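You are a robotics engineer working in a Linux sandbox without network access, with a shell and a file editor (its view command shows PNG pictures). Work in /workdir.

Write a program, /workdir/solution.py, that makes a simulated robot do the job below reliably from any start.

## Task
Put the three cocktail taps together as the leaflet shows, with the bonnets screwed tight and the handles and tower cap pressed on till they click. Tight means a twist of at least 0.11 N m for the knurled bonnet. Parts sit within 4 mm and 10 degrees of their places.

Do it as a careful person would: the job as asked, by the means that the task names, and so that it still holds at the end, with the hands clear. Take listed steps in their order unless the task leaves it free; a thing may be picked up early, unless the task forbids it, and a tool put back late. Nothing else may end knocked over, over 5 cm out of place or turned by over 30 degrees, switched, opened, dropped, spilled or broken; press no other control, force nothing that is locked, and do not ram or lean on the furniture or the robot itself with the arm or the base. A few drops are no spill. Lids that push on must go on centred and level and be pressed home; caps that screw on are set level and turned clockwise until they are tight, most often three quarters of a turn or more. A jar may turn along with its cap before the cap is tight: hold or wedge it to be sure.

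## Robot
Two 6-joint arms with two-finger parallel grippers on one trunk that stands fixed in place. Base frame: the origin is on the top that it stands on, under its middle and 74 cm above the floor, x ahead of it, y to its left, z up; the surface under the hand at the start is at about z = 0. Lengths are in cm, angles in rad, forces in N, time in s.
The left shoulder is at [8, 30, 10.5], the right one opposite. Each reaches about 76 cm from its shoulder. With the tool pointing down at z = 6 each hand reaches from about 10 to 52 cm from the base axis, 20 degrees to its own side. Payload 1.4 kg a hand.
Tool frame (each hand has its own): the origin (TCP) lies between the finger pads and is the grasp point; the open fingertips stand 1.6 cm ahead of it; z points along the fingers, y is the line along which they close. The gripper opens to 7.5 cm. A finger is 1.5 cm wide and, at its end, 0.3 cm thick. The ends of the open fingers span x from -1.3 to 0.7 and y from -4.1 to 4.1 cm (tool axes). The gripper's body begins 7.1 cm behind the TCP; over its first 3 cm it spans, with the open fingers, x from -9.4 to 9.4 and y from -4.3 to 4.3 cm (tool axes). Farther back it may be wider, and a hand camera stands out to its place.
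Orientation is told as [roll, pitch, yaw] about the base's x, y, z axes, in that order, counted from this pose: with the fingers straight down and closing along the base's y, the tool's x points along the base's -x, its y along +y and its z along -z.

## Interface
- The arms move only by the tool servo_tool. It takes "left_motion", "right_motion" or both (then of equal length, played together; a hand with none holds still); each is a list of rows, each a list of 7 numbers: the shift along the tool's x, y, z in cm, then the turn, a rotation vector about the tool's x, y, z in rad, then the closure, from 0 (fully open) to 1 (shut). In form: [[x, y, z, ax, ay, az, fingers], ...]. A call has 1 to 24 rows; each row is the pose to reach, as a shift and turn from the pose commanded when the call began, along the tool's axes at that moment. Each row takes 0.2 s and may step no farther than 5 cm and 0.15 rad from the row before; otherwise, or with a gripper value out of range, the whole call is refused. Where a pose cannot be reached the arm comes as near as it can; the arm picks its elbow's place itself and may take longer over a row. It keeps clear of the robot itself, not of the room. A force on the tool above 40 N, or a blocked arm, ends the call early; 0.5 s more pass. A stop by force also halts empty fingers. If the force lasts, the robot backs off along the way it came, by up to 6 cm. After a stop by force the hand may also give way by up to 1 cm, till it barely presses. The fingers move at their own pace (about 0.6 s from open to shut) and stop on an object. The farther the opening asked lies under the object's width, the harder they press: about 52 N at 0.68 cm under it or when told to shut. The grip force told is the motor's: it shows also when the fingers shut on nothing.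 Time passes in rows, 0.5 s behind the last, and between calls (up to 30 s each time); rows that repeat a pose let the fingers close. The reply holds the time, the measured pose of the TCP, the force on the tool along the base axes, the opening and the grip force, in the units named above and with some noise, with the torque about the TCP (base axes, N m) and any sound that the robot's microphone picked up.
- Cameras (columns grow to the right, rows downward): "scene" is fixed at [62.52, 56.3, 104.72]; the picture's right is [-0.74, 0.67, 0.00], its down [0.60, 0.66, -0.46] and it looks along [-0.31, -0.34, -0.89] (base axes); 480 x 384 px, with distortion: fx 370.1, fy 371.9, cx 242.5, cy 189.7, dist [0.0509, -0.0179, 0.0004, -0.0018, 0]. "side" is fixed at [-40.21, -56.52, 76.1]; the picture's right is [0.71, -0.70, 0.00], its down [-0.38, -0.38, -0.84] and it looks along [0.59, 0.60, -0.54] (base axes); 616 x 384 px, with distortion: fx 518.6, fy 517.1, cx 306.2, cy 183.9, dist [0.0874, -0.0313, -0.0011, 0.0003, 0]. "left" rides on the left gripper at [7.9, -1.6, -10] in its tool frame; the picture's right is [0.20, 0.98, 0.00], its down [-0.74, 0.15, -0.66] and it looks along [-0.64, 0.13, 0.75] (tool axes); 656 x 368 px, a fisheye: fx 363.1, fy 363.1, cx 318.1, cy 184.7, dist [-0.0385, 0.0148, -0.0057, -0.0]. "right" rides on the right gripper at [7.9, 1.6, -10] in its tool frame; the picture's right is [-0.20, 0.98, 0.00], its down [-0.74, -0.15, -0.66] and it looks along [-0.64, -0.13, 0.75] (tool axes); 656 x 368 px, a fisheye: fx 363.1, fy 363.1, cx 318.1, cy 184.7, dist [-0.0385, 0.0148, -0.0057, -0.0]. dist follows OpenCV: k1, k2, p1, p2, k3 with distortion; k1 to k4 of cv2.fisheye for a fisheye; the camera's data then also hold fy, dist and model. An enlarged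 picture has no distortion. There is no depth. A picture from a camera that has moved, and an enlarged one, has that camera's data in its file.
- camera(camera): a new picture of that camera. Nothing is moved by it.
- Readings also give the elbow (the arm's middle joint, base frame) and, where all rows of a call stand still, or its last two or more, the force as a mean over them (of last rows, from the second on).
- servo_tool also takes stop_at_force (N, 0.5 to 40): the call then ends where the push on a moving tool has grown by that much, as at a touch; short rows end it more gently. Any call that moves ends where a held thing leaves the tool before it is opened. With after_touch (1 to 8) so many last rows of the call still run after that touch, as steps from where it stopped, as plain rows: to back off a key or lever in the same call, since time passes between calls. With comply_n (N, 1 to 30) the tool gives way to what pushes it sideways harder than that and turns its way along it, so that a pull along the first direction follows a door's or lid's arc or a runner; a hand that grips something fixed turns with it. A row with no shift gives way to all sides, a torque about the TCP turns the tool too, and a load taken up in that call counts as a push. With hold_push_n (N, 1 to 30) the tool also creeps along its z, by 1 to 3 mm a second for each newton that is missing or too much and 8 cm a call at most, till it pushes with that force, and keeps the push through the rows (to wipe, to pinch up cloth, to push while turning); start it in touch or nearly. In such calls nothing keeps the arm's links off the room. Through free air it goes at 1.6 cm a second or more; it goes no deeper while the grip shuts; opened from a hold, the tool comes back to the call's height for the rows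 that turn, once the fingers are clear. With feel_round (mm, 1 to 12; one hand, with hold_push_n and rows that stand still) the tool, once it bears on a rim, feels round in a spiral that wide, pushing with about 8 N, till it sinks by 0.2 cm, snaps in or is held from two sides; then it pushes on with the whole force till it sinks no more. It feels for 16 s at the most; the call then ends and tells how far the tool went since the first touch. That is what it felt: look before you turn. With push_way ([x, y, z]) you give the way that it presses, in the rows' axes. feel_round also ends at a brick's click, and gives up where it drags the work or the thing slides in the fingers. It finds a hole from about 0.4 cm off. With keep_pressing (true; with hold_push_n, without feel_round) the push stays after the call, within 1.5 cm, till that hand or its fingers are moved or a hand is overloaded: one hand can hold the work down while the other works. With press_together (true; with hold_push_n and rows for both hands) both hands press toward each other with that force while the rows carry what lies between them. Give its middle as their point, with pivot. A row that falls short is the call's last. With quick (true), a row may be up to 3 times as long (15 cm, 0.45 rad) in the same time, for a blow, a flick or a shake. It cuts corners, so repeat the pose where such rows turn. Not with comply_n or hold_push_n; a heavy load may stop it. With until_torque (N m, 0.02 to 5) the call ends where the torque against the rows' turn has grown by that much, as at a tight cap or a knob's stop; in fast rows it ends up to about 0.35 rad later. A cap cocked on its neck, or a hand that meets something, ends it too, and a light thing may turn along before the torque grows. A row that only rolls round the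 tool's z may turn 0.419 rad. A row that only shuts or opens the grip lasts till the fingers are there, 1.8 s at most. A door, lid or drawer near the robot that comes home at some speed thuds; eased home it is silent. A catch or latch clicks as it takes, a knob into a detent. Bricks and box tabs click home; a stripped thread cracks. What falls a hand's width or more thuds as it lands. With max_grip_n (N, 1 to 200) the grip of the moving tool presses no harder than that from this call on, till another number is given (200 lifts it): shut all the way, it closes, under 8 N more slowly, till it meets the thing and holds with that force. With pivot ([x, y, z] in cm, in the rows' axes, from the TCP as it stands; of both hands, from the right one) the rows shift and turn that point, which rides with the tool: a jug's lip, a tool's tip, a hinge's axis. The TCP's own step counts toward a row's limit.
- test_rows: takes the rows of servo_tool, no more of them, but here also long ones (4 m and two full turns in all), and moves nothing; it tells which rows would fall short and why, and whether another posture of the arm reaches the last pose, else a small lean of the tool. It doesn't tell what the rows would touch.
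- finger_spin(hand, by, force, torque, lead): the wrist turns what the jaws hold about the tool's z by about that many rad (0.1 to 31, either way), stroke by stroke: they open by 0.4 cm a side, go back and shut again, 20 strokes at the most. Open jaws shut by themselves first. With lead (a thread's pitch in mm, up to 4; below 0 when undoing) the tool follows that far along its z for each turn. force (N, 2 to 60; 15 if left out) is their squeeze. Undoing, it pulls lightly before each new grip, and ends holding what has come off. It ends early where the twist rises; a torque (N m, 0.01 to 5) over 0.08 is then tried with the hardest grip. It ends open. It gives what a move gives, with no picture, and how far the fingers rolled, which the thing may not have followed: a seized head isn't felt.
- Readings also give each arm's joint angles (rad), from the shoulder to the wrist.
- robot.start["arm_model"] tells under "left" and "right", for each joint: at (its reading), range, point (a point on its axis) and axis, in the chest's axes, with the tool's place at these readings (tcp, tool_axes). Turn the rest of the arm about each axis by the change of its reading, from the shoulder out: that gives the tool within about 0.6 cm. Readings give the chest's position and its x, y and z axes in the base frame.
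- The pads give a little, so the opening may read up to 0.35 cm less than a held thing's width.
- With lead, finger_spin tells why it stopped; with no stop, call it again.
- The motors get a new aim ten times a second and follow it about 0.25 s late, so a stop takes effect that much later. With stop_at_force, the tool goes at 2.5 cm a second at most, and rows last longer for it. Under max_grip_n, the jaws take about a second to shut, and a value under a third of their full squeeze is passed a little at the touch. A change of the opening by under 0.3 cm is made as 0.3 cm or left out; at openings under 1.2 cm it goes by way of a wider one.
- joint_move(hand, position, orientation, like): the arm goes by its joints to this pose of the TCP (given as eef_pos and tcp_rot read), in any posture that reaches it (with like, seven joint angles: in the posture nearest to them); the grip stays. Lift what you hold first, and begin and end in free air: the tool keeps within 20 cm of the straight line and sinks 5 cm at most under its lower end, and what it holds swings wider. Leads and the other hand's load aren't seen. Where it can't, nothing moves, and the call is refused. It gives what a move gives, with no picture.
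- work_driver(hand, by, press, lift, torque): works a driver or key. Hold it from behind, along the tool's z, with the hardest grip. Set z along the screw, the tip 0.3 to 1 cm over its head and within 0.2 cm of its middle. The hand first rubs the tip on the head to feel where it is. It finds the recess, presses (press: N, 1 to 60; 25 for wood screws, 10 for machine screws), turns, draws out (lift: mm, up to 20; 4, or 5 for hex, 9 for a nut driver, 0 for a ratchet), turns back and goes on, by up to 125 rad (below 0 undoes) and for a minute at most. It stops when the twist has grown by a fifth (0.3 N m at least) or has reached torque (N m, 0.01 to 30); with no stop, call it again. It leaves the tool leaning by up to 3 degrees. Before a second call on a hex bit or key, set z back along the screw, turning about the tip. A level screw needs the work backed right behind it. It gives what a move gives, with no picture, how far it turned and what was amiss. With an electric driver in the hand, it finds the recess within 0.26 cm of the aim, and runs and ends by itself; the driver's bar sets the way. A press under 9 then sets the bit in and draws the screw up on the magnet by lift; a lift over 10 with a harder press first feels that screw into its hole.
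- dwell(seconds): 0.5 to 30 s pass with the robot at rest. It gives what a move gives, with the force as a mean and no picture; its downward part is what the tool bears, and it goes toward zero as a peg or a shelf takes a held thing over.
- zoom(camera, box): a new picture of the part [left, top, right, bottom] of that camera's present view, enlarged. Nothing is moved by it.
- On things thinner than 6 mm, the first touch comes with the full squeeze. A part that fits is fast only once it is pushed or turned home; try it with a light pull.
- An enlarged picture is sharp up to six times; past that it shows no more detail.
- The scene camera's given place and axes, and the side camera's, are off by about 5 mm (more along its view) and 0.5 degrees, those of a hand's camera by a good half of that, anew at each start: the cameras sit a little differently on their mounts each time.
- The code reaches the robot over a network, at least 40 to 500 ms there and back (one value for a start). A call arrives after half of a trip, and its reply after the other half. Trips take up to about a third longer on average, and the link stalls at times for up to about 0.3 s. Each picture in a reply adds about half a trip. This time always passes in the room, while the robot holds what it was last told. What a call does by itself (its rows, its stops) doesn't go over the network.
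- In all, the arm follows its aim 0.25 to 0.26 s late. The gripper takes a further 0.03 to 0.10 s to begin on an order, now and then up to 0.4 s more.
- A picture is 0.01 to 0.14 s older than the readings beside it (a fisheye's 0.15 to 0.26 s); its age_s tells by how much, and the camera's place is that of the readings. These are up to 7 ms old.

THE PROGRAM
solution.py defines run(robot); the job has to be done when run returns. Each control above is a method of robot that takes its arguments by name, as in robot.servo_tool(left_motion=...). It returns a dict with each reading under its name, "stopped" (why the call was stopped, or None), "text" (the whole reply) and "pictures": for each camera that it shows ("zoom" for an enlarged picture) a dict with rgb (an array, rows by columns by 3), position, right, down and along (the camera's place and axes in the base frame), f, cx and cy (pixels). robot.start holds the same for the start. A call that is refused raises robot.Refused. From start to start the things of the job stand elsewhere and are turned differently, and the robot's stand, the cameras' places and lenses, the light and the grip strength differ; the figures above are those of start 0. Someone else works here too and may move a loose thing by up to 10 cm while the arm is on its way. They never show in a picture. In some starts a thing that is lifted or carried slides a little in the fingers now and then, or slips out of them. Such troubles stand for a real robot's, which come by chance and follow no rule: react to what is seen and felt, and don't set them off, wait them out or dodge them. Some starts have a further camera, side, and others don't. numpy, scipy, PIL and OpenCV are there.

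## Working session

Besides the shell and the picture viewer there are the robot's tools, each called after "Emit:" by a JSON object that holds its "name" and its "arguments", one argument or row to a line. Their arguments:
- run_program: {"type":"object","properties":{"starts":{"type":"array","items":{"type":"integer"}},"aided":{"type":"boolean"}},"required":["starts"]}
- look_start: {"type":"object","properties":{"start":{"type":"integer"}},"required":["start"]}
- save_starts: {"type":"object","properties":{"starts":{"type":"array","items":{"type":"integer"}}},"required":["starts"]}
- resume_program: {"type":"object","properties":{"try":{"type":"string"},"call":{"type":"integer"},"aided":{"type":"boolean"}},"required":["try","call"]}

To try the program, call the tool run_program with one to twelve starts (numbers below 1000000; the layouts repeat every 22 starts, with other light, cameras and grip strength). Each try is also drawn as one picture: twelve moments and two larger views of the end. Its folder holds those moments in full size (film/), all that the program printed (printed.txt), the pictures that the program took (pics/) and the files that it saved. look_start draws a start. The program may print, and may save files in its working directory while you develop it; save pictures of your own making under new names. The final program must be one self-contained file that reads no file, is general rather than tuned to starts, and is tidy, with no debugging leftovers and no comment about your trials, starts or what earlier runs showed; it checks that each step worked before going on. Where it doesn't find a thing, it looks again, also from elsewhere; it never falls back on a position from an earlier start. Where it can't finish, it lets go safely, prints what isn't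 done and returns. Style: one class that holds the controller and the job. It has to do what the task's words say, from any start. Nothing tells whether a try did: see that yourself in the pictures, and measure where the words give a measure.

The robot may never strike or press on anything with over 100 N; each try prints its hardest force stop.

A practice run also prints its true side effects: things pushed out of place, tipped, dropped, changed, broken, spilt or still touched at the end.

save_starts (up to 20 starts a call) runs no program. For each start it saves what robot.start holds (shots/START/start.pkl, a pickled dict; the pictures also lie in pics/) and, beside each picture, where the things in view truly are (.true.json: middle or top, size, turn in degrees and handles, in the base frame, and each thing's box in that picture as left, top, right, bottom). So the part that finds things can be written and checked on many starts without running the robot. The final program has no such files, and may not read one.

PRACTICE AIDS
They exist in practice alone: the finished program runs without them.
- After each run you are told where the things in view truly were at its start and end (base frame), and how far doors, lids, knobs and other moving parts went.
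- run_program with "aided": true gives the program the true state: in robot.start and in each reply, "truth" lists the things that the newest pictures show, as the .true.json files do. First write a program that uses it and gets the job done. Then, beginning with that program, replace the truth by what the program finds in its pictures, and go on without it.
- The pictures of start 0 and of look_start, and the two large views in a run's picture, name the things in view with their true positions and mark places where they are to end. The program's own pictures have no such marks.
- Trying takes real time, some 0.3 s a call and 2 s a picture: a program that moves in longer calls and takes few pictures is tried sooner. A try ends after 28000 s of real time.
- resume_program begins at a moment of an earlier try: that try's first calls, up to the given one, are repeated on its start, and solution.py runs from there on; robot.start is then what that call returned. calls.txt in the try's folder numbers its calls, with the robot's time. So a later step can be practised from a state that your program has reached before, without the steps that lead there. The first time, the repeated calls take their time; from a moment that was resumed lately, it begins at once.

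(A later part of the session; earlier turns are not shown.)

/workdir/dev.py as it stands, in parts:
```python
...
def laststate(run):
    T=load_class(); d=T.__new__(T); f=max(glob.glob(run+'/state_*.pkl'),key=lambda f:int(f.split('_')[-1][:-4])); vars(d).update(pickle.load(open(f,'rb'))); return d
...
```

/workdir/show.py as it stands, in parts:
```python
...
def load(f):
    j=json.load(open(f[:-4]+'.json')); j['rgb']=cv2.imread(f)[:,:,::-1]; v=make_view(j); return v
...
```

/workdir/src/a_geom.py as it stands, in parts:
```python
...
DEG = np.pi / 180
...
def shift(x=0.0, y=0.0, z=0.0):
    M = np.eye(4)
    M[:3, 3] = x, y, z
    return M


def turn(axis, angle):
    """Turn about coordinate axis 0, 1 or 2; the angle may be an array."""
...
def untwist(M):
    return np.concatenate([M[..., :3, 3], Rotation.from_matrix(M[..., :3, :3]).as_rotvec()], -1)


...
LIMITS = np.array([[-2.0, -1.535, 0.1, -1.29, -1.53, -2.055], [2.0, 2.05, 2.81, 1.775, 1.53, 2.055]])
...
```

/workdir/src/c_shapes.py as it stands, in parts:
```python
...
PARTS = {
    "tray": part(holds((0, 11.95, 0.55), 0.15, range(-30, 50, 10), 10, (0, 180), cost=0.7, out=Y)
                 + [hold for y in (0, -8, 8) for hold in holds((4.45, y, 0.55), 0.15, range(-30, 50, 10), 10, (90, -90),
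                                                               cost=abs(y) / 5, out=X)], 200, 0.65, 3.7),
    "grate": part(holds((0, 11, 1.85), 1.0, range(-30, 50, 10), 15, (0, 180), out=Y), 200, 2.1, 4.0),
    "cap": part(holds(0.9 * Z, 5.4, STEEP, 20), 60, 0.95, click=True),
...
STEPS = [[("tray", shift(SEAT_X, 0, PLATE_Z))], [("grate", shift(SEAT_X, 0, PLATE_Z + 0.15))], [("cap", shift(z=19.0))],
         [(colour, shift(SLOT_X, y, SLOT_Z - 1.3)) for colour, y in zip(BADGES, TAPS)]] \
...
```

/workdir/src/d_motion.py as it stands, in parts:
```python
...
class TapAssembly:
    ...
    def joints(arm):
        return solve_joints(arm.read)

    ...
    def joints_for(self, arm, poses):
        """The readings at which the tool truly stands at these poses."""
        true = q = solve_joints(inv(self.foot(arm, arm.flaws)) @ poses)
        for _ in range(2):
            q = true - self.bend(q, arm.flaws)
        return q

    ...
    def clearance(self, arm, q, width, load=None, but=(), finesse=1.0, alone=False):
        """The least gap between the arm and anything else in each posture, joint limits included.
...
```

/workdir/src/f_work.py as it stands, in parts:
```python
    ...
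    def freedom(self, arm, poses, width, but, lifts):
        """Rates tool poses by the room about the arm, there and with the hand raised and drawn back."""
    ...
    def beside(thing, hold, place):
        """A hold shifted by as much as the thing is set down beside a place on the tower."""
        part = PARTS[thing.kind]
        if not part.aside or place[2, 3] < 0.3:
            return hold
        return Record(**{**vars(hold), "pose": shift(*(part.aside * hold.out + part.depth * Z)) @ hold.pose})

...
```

View /workdir/view/a.png

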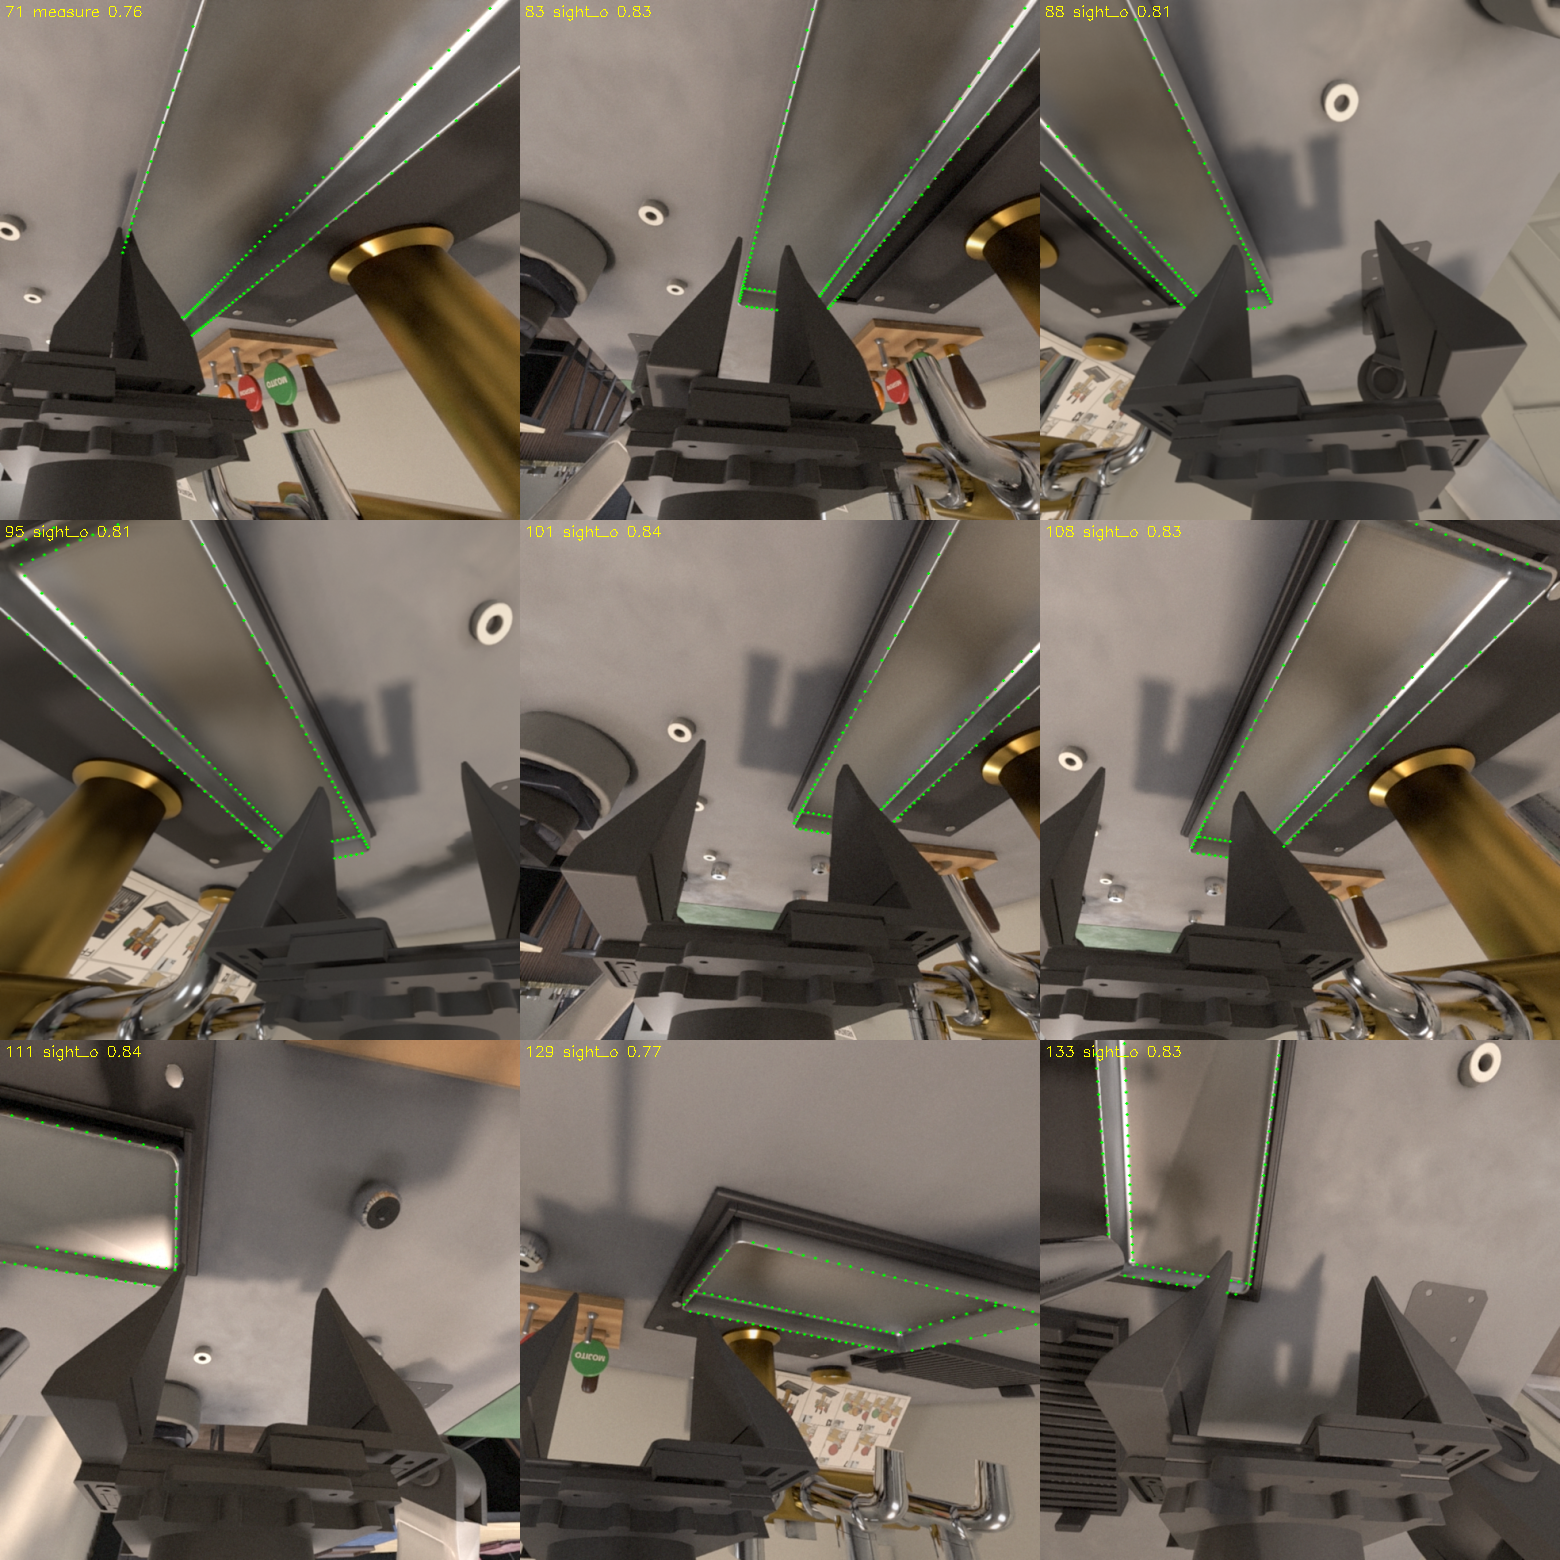

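```bash
cd /workdir; cat dev.py build.py ed.py study.py; python3 show.py r022_start0 c3 w420 153-164; grep "INSPECT" runs/022_start0/log.txt | tail -3; ls runs/022_start0 runs/022_start6
```

```text
import json,re,pickle,glob,sys,time
import numpy as np, cv2
np.set_printoptions(suppress=True,precision=3,linewidth=190)
def params(): return json.load(open('/workdir/params.json'))
def subst(src,par,nd=3): return re.sub(r'\$(\w+)',lambda m:repr(round(float(par[m.group(1)]),nd)),src)
def source(f): return open('/workdir/src/'+f).read()
exec(source('a_geom.py')+source('b_vision.py'))
def shapes(par=None):
    g=dict(globals()); exec(subst(source('c_shapes.py'),par or params(),6),g); return g
exec(subst(source('c_shapes.py'),params()))
from tile import tile
def draw(s,M,view,im=None,k=1,col=(0,255,0),gamma=.7,spacing=5):
    if im is None: im=cv2.resize((255*(np.clip(view.rgb[:,:,::-1],0,255)/255)**gamma).astype(np.uint8),None,fx=k,fy=k,interpolation=cv2.INTER_CUBIC)
    for p in outline(s,M,view,spacing)[2]: cv2.circle(im,tuple(np.round(((p+.5)*k-.5)*16).astype(int)),14,col,-1,cv2.LINE_AA,4)
    return im
def pinhole(p,f=None,size=None):
    """remap a start picture to a pinhole one"""
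    H,W=p['rgb'].shape[:2]; f=f or p['f']; w,h=size or (W,H); K=np.array([[p['f'],0,p['cx']],[0,p.get('fy',p['f']),p['cy']],[0,0,1]]); N=np.array([[f,0,w/2],[0,f,h/2],[0,0,1]])
    if p.get('model')=='fisheye': m=cv2.fisheye.initUndistortRectifyMap(K,np.array(p['dist']),np.eye(3),N,(w,h),cv2.CV_32FC1)
    else: m=cv2.initUndistortRectifyMap(K,np.array(p.get('dist',[0.]*5)),np.eye(3),N,(w,h),cv2.CV_32FC1)
    return dict(p,rgb=cv2.remap(np.ascontiguousarray(p['rgb']),*m,cv2.INTER_CUBIC,borderMode=cv2.BORDER_REPLICATE),f=f,cx=w/2,cy=h/2)
def refine(groups,free,sched=(3,3,2,2,1.5,1.5,1,1,.8,.8),pw=20,save=True):
    """groups: Records with M, items=[(maker(g)->shape, view)], spread, pivot(optional)"""
    par=params(); n=len(free)
    for G in groups: G.M0=G.M.copy(); G.pivot=getattr(G,'pivot',np.eye(4))
    for sg in sched:
        g0=shapes(par); gs=[shapes({**par,f:par[f]+1e-4}) for f in free]
        A=np.zeros((n,n)); b=np.zeros(n); keep=[]
        for G in groups:
            rows=[]
            for mk,v in G.items:
                s=mk(g0); P,Q,uv,nr=outline(s,G.M,v,5); N=inv(v.pose)@G.M; eye=inv(N)[:3,3]; step=5*norm(eye)/v.f
                if not len(P): continue
                P0=edges(s,eye,step)[0]; idx=np.array([np.argmin(np.abs(P0-p).sum(1)) for p in P])
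                g=v.f/Q[:,2:]*np.c_[nr,-(nr*Q[:,:2]).sum(1)/Q[:,2]]@N[:3,:3]; Jp=np.zeros((len(P),n))
                for j,gg in enumerate(gs):
                    P1=edges(mk(gg),eye,step)[0]
                    if P1.shape==P0.shape: Jp[:,j]=((P1-P0)[idx]*g).sum(1)/1e-4
                Jp[np.abs(Jp)>2e3]=0; g=g@G.pivot[:3,:3]
                off,w=edge_peaks(v,uv,nr,int(3*sg+2)); a=w*np.exp(-.5*(off/sg)**2); tot=a.sum(1)
                rows.append(np.c_[g,np.cross(apply(inv(G.pivot),P),g),tot/(tot+.15),(a*off).sum(1)/(tot+1e-9),Jp])
            r=np.vstack(rows); Jm,W,tgt,Jp=r[:,:6],r[:,6],r[:,7],r[:,8:]; G.match=W.mean()
            pr=np.diag(np.square(2/np.array(G.spread))); sofar=untwist(inv(G.M0@G.pivot)@G.M@G.pivot)
            Hm=inv(Jm.T@(Jm*W[:,None])+pr); B=Jm.T@(Jp*W[:,None]); gm=Jm.T@(W*tgt)*1.3-pr@sofar
            A+=Jp.T@(Jp*W[:,None])-B.T@Hm@B; b+=Jp.T@(W*tgt)*1.3-B.T@Hm@gm; keep.append((Hm,B,gm))
        x=np.linalg.solve(A+pw*np.eye(n),b)
        for f,d in zip(free,x): par[f]=round(par[f]+float(d),4)
        for G,(Hm,B,gm) in zip(groups,keep): G.M=G.M@G.pivot@twist(Hm@(gm-B@x))@inv(G.pivot)
    print({k:round(par[k],3) for k in free}); print(np.round([G.match for G in groups],2))
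    if save: json.dump(par,open('/workdir/params.json','w'))
    return shapes(par)
def setp(**kw):
    p=params(); p.update(kw); json.dump(p,open('/workdir/params.json','w'))
def base_of(h): return shift(6,30*SIDE[h])
def grid(r,step,dims=2):
    a=np.arange(-r,r+1e-6,step); return np.array([(x,y,0) for x in a for y in a])
def coarse(s,M,v,r=3,step=.4,yaws=(0,),depths=(0,)):
    """shift across the view"""
    best=(-9,M); d=apply(M,(0,0,0))-v.pose[:3,3]; d/=norm(d); u=np.cross(d,v.pose[:3,0]); u/=norm(u); off=grid(r,step)@np.array([u,np.cross(d,u),d])
    for a in yaws:
        for dd in depths:
            N=shift(*(d*dd))@M@turn(2,a*DEG); sc=scores(s,N,[v],off,step); i=sc.argmax()
            if sc[i]>best[0]: best=(sc[i],shift(*off[i])@N)
    return best[1]
def handview(e,mount=np.eye(4)):
    h=e['h']; v=make_view(e['pic']); F=base_of(h)@read_pose(e['read'],h); v.pose=F@mount@inv(F)@v.pose; v.screens=moved(F,fingers(e['read'][h+'_width']).solids); v.tool=F; return v
def load_class():
    exec(subst(''.join(open(f).read() for f in sorted(glob.glob('/workdir/src/[d-z]*.py'))),params()),globals()); return TapAssembly
def lastrun(): return sorted(glob.glob('/workdir/runs/*'))[-1]
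def state(run,n):
    T=load_class(); d=T.__new__(T); vars(d).update(pickle.load(open(glob.glob('/workdir/runs/%03d_*/state_%d.pkl'%(run,n))[0],'rb'))); [setattr(a,'name',a.hand) for a in d.arms if hasattr(a,'hand')]; return d
def loadpic(f):
    j=json.load(open(f[:-4]+'.json')); j['rgb']=cv2.imread(f)[:,:,::-1]; return make_view(j)
def runpics(run):
    L=pickle.load(open(run+'/log.pkl','rb')); zs=[e[0] for e in L['log'] if e[1]=='zoom']
    return L,dict(zip(zs,sorted(glob.glob(run+'/pics/*_zoom.png'))[-len(zs):]))
def laststate(run):
    T=load_class(); d=T.__new__(T); f=max(glob.glob(run+'/state_*.pkl'),key=lambda f:int(f.split('_')[-1][:-4])); vars(d).update(pickle.load(open(f,'rb'))); return d
def replay(d,L,P,n,but=()):
    """the view of call n, situated as things are in d"""
    v=loadpic(P[n]); v.n=n; d.reply=[e[3] for e in L['log'] if e[0]<=n and 't' in e[3]][-1]
    for a in d.arms: a.read=read_pose(d.reply,a.name)
    sn=next((s for s in L['snaps'] if s['n']==n),None)
    if sn: v.arm=next(a for a in d.arms if a.name==sn['hand']); v.arm.read=sn['told']@inv(v.arm.mount); v.joints=d.joints(v.arm)
    else: v.pose=next(c for c in d.cameras if c.name==next(e[2]['camera'] for e in L['log'] if e[0]==n)).pose
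    return d.situate(v,but)
KINDS={'drip tray':'tray','drip grate':'grate','negroni badge':'red','spritz badge':'orange','mojito badge':'green','valve lever':'lever','nylon bush':'bush','knurled bonnet':'bonnet','tap handle':'handle','tower cap':'cap'}
def truths(S,stand,L=None):
    T={}
    for ts in [json.load(open(f))['things'] for f in glob.glob(f'/workdir/shots/{S}/pics/*.true.json')]+([e[3].get('truth') or [] for e in L['log']] if L else []):
        for t in ts: T[(t['name'],round(t['centre'][0]),round(t['centre'][1]))]=t
    out=[Record(kind=KINDS[t['name']],pose=stand@shift(*t['centre'][:2],t['foot_top_z'][0])@turn(2,(t['yaw']+90)*DEG)) for t in T.values()]
    red=next(t for t in out if t.kind=='red'); return out+[Record(kind='rack',pose=levelled(red.pose,0))]
import sys,re,json,glob
par=json.load(open('/workdir/params.json'))
src=''.join(open(f).read() for f in sorted(glob.glob('/workdir/src/*.py')))
src=re.sub(r'\$(\w+)',lambda m:repr(round(float(par[m.group(1)]),2)),src)
for f in sys.argv[1:]: src+='\n'+open('/workdir/'+f).read()
open('/workdir/solution.py','w').write(src); compile(src,'solution.py','exec'); print(src.count('\n'),'lines')
def sub(f,*pairs):
    f='/workdir/'+f; s=open(f).read()
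    for a,b in pairs:
        assert s.count(a)==1,(a,s.count(a)); s=s.replace(a,b)
    open(f,'w').write(s)
def swap(f,start,end,new):
    f='/workdir/'+f; s=open(f).read(); assert s.count(start)==1,(start,s.count(start)); i=s.index(start); j=s.index(end,i+len(start)) if end else len(s)
    open(f,'w').write(s[:i]+new+s[j:])
from dev import *
TW=pickle.load(open('towers.pkl','rb'))
def world(S):
    T=load_class(); d=T(Record(start=pickle.load(open(f'shots/{S}/start.pkl','rb')))); d.stand=inv(levelled(TW[S],0))
    th=[t for t in truths(S,d.stand) if t.kind in('tray','grate','cap','bush','bonnet','rack')]; R=th[-1].pose
    for c,y in RACK_ROW.items():
        th+=[Record(kind=c,pose=R@shift(0,y,1.4)),Record(kind='lever',pose=R@shift(-5.2,y,.5)),Record(kind='handle',pose=R@shift(5.2,y,1.4))]
    d.things=[Record(kind='tower',pose=np.eye(4))]+th+[Record(kind='leaflet',pose=shift(14,29,0))]
    d.room=[np.array([[-1.0,0,0,-TABLE[1][0]]]),np.array([[0,-1.0,0,-TABLE[1][1]]])]+moved(d.stand,[cone(4.5,0,4.5,12),cone(3,0,3,120)]+[s for y in (30,-30) for s in moved(shift(6,y),[cone(5.5,0,5.5,14.5)])])
    return d
def H(spot,point,tilt,yaw): return shift(*spot)@pointing(tilt,yaw)@shift(-point[0],0,-point[1])
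def rate(d,arm,t,at,hold,turns,width,lifts):
    poses=at@turn(2,np.arange(turns)*2*np.pi/turns)@hold; return d.freedom(arm,poses,width,[t],lifts).max()
[31 6s] INSPECT bonnet scene sure match 0.7 paint 1.0 share 1.0 n 78 at [ -7.15 -42.35  -0.08] -0.0
[59 89s] INSPECT tray left sure match 0.78 paint 0.0 share 0.69 n 222 at [-18.71  28.44  -0.13] -6.29
[156 276s] INSPECT grate left sure match 0.82 paint 0.69 share 0.88 n 840 at [-2.76 28.06 -0.  ] -2.33
runs/022_start0:
calls.txt
film
film.png
log.pkl
log.txt
pics
printed.txt
solution.py
state_152.pkl
state_55.pkl

runs/022_start6:
calls.txt
film
film.png
log.pkl
log.txt
pics
printed.txt
solution.py
state_71.pkl
```

View /workdir/runs/022_start0/film.png

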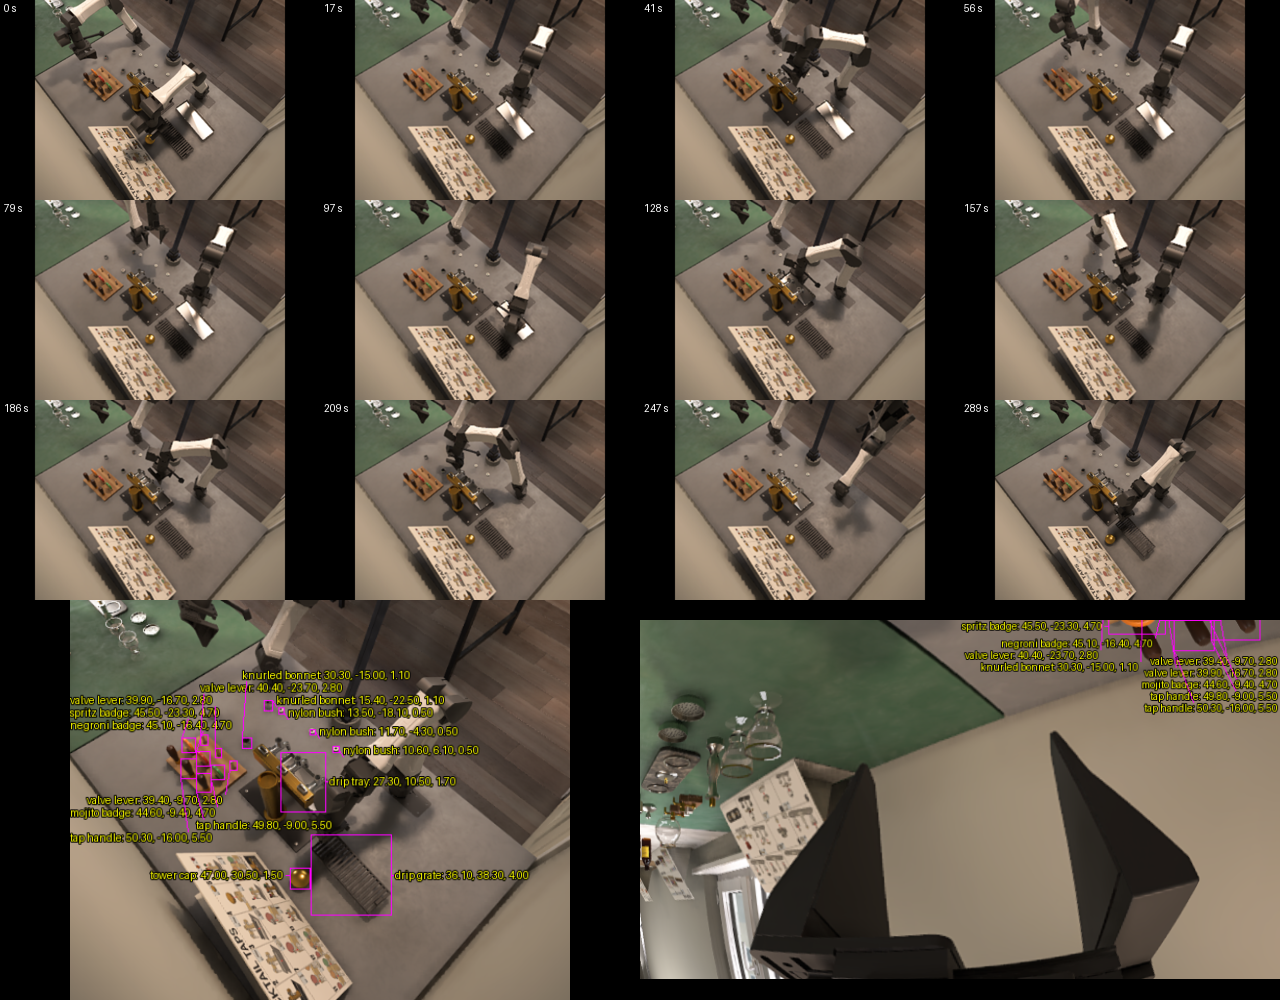

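```bash
cd /workdir; cat >> dev.py <<'EOF'
def endstate(run):
    """state at the end of a run"""
    if isinstance(run,str) and '/' not in run: run='/workdir/runs/'+run
    d=laststate(run); L=pickle.load(open(run+'/log.pkl','rb')); d.things=L['things']; d.stand=L['stand']
    for a,s in zip(d.arms,L['arms']): vars(a).update(s)
    d.reply=[e[3] for e in L['log'] if 't' in e[3]][-1]; return d,L
EOF
cat > t4.py <<'EOF'
from dev import *
import dev
for run,goal in (('022_start6',STEPS[0][0][1]),('022_start0',STEPS[1][0][1])):
    d,L=endstate(run); arm=next(a for a in d.arms if a.held); t=arm.held
    print(run,t.kind,'grip vs planned',untwist(inv(t.hold.pose)@inv(t.grip))*np.r_[1,1,1,[1/DEG]*3], 'q',d.joints(arm))
    for nm,h in (('planned',t.hold),('real',Record(**{**vars(t.hold),'pose':inv(t.grip)}))):
        hb=d.beside(t,h,goal)
        for a in (0,np.pi):
            P=goal@turn(2,a)@hb.pose; q=d.joints_for(arm,np.array([shift(z=u)@P@shift(z=-b) for u,b in PARTS[t.kind].lifts]))
            print(nm,a,d.freedom(arm,P[None],h.opening,[t],PARTS[t.kind].lifts),d.clearance(arm,q,h.opening,but=[t],finesse=12,alone=True)); print(q)
    for e in L['log'][-9:]:
        if e[1]!='zoom': print(e[0],e[3]['left_eef_pos'],e[3]['left_joint angles'],e[3]['left_wrist_force'])
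print(LIMITS)
EOF
python3 t4.py
```

```text
022_start6 tray grip vs planned [  -0.333    8.856   -0.013  -31.087    0.119 -177.136] q [ 0.581 -0.089  1.969  1.1   -0.113 -0.689]
planned 0 [-9.] [-13.873 -13.751 -15.591]
[[-0.564  0.35   1.519  1.351 -0.14  -2.147]
 [-0.563  0.321  1.434  1.464 -0.14  -2.147]
 [-0.575  0.32   1.356  1.544 -0.139 -2.159]]
planned 3.141592653589793 [2.547] [1.66  2.22  1.608]
[[-1.021 -0.086  2.013  1.043  0.101  0.535]
 [-1.02  -0.124  1.921  1.173  0.101  0.536]
 [-1.007 -0.156  1.87   1.258  0.103  0.548]]
real 0 [-9.412] [-1.724 -1.672 -9.112]
[[-0.802  0.095  1.83   1.072  0.129  0.756]
 [-0.801  0.06   1.743  1.194  0.129  0.757]
 [-0.787  0.031  1.693  1.273  0.13   0.771]]
real 3.141592653589793 [-9.] [-34.297 -34.134 -36.089]
[[-0.703  0.137  1.784  1.317 -0.123 -2.284]
 [-0.702  0.102  1.698  1.437 -0.123 -2.283]
 [-0.715  0.1    1.621  1.518 -0.122 -2.296]]
74 [26.56, 41.1, 7.2] [-0.539, -0.141, 0.0, 2.152, 0.984, 1.682, 0.728] [0.5, -0.3, 1.4]
76 [26.65, 42.46, 3.89] [-0.583, -0.08, 0.0, 2.234, 0.833, 1.686, 0.705] [0.9, -0.4, 0.3]
77 [26.54, 42.67, 2.6] [-0.588, -0.051, 0.0, 2.26, 0.784, 1.684, 0.686] [0.0, 0.6, 0.7]
78 [26.59, 42.54, 2.21] [-0.585, -0.052, 0.0, 2.278, 0.761, 1.682, 0.686] [1.6, 1.6, 5.8]
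79 [26.59, 42.51, 2.17] [-0.583, -0.051, 0.0, 2.279, 0.759, 1.684, 0.686] [0.5, 1.6, 10.4]
80 [26.59, 42.52, 2.12] [-0.583, -0.049, 0.0, 2.278, 0.759, 1.684, 0.686] [-1.3, 0.2, 14.1]
81 [26.62, 42.54, 2.16] [-0.583, -0.051, 0.0, 2.279, 0.757, 1.684, 0.686] [0.6, 1.0, 14.4]
82 [26.77, 42.6, 4.63] [-0.583, -0.087, 0.0, 2.208, 0.859, 1.684, 0.688] [-0.5, 0.7, -2.6]
022_start0 grate grip vs planned [  -1.09    21.953    0.75  -116.168    0.105 -137.469] q [-0.113 -0.301  2.201  0.583 -0.065 -0.071]
planned 0 [-9.] [-142.628 -142.657 -143.732]
[[-0.169  0.344  1.557  1.945  0.067  3.006]
 [-0.168  0.311  1.466  2.07   0.067  3.006]
 [-0.159  0.377  1.336  2.134  0.061  3.013]]
planned 3.141592653589793 [2.34] [1.486 1.731 2.695]
[[-1.217  0.329  1.506  1.007 -0.671 -1.127]
 [-1.216  0.302  1.408  1.131 -0.67  -1.126]
 [-1.265  0.282  1.391  1.204 -0.684 -1.185]]
real 0 [-1.994] [-1.694 -0.599  0.385]
[[-1.112  0.048  1.853  0.866 -0.643 -1.002]
 [-1.111  0.014  1.753  1.    -0.643 -1.001]
 [-1.17  -0.014  1.737  1.084 -0.663 -1.069]]
real 3.141592653589793 [-9.] [-113.435 -113.496 -116.252]
[[-0.42   0.406  1.459  1.951  0.23   2.811]
 [-0.419  0.377  1.366  2.074  0.229  2.812]
 [-0.396  0.443  1.234  2.145  0.215  2.83 ]]
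157 [35.71, 27.41, 4.98] [0.12, -0.295, 0.0, 2.498, 0.237, 1.649, 0.068] [-0.1, 0.3, 1.7]
158 [35.63, 27.59, 3.75] [0.113, -0.272, 0.0, 2.534, 0.18, 1.642, 0.059] [0.0, 0.0, 1.8]
159 [35.8, 27.47, 3.33] [0.117, -0.257, 0.0, 2.543, 0.152, 1.644, 0.061] [-0.5, 0.9, 2.4]
160 [35.88, 27.45, 3.3] [0.122, -0.257, 0.0, 2.55, 0.138, 1.653, 0.063] [0.0, 0.5, 2.7]
161 [35.87, 27.57, 3.28] [0.117, -0.262, 0.0, 2.557, 0.127, 1.653, 0.063] [0.7, -0.2, 5.4]
162 [36.03, 27.53, 3.28] [0.115, -0.246, 0.0, 2.541, 0.141, 1.648, 0.063] [-1.0, -0.5, 4.1]
163 [36.1, 27.57, 3.27] [0.112, -0.244, 0.0, 2.541, 0.138, 1.642, 0.061] [-1.2, -0.5, 4.3]
164 [35.22, 27.47, 5.87] [0.112, -0.298, 0.0, 2.44, 0.342, 1.635, 0.07] [-0.3, 0.2, -2.9]
[[-2.    -1.535  0.1   -1.29  -1.53  -2.055]
 [ 2.     2.05   2.81   1.775  1.53   2.055]]
```

```bash
cd /workdir; grep "INSPECT" runs/022_start6/log.txt | tail -1; python3 show.py r022_start0 c2 w760 x 59 88 111 129
```

```text
[75 96s] INSPECT tray left sure match 0.78 paint 0.0 share 0.7 n 222 at [-17.09  33.18  -0.03] 162.94
```

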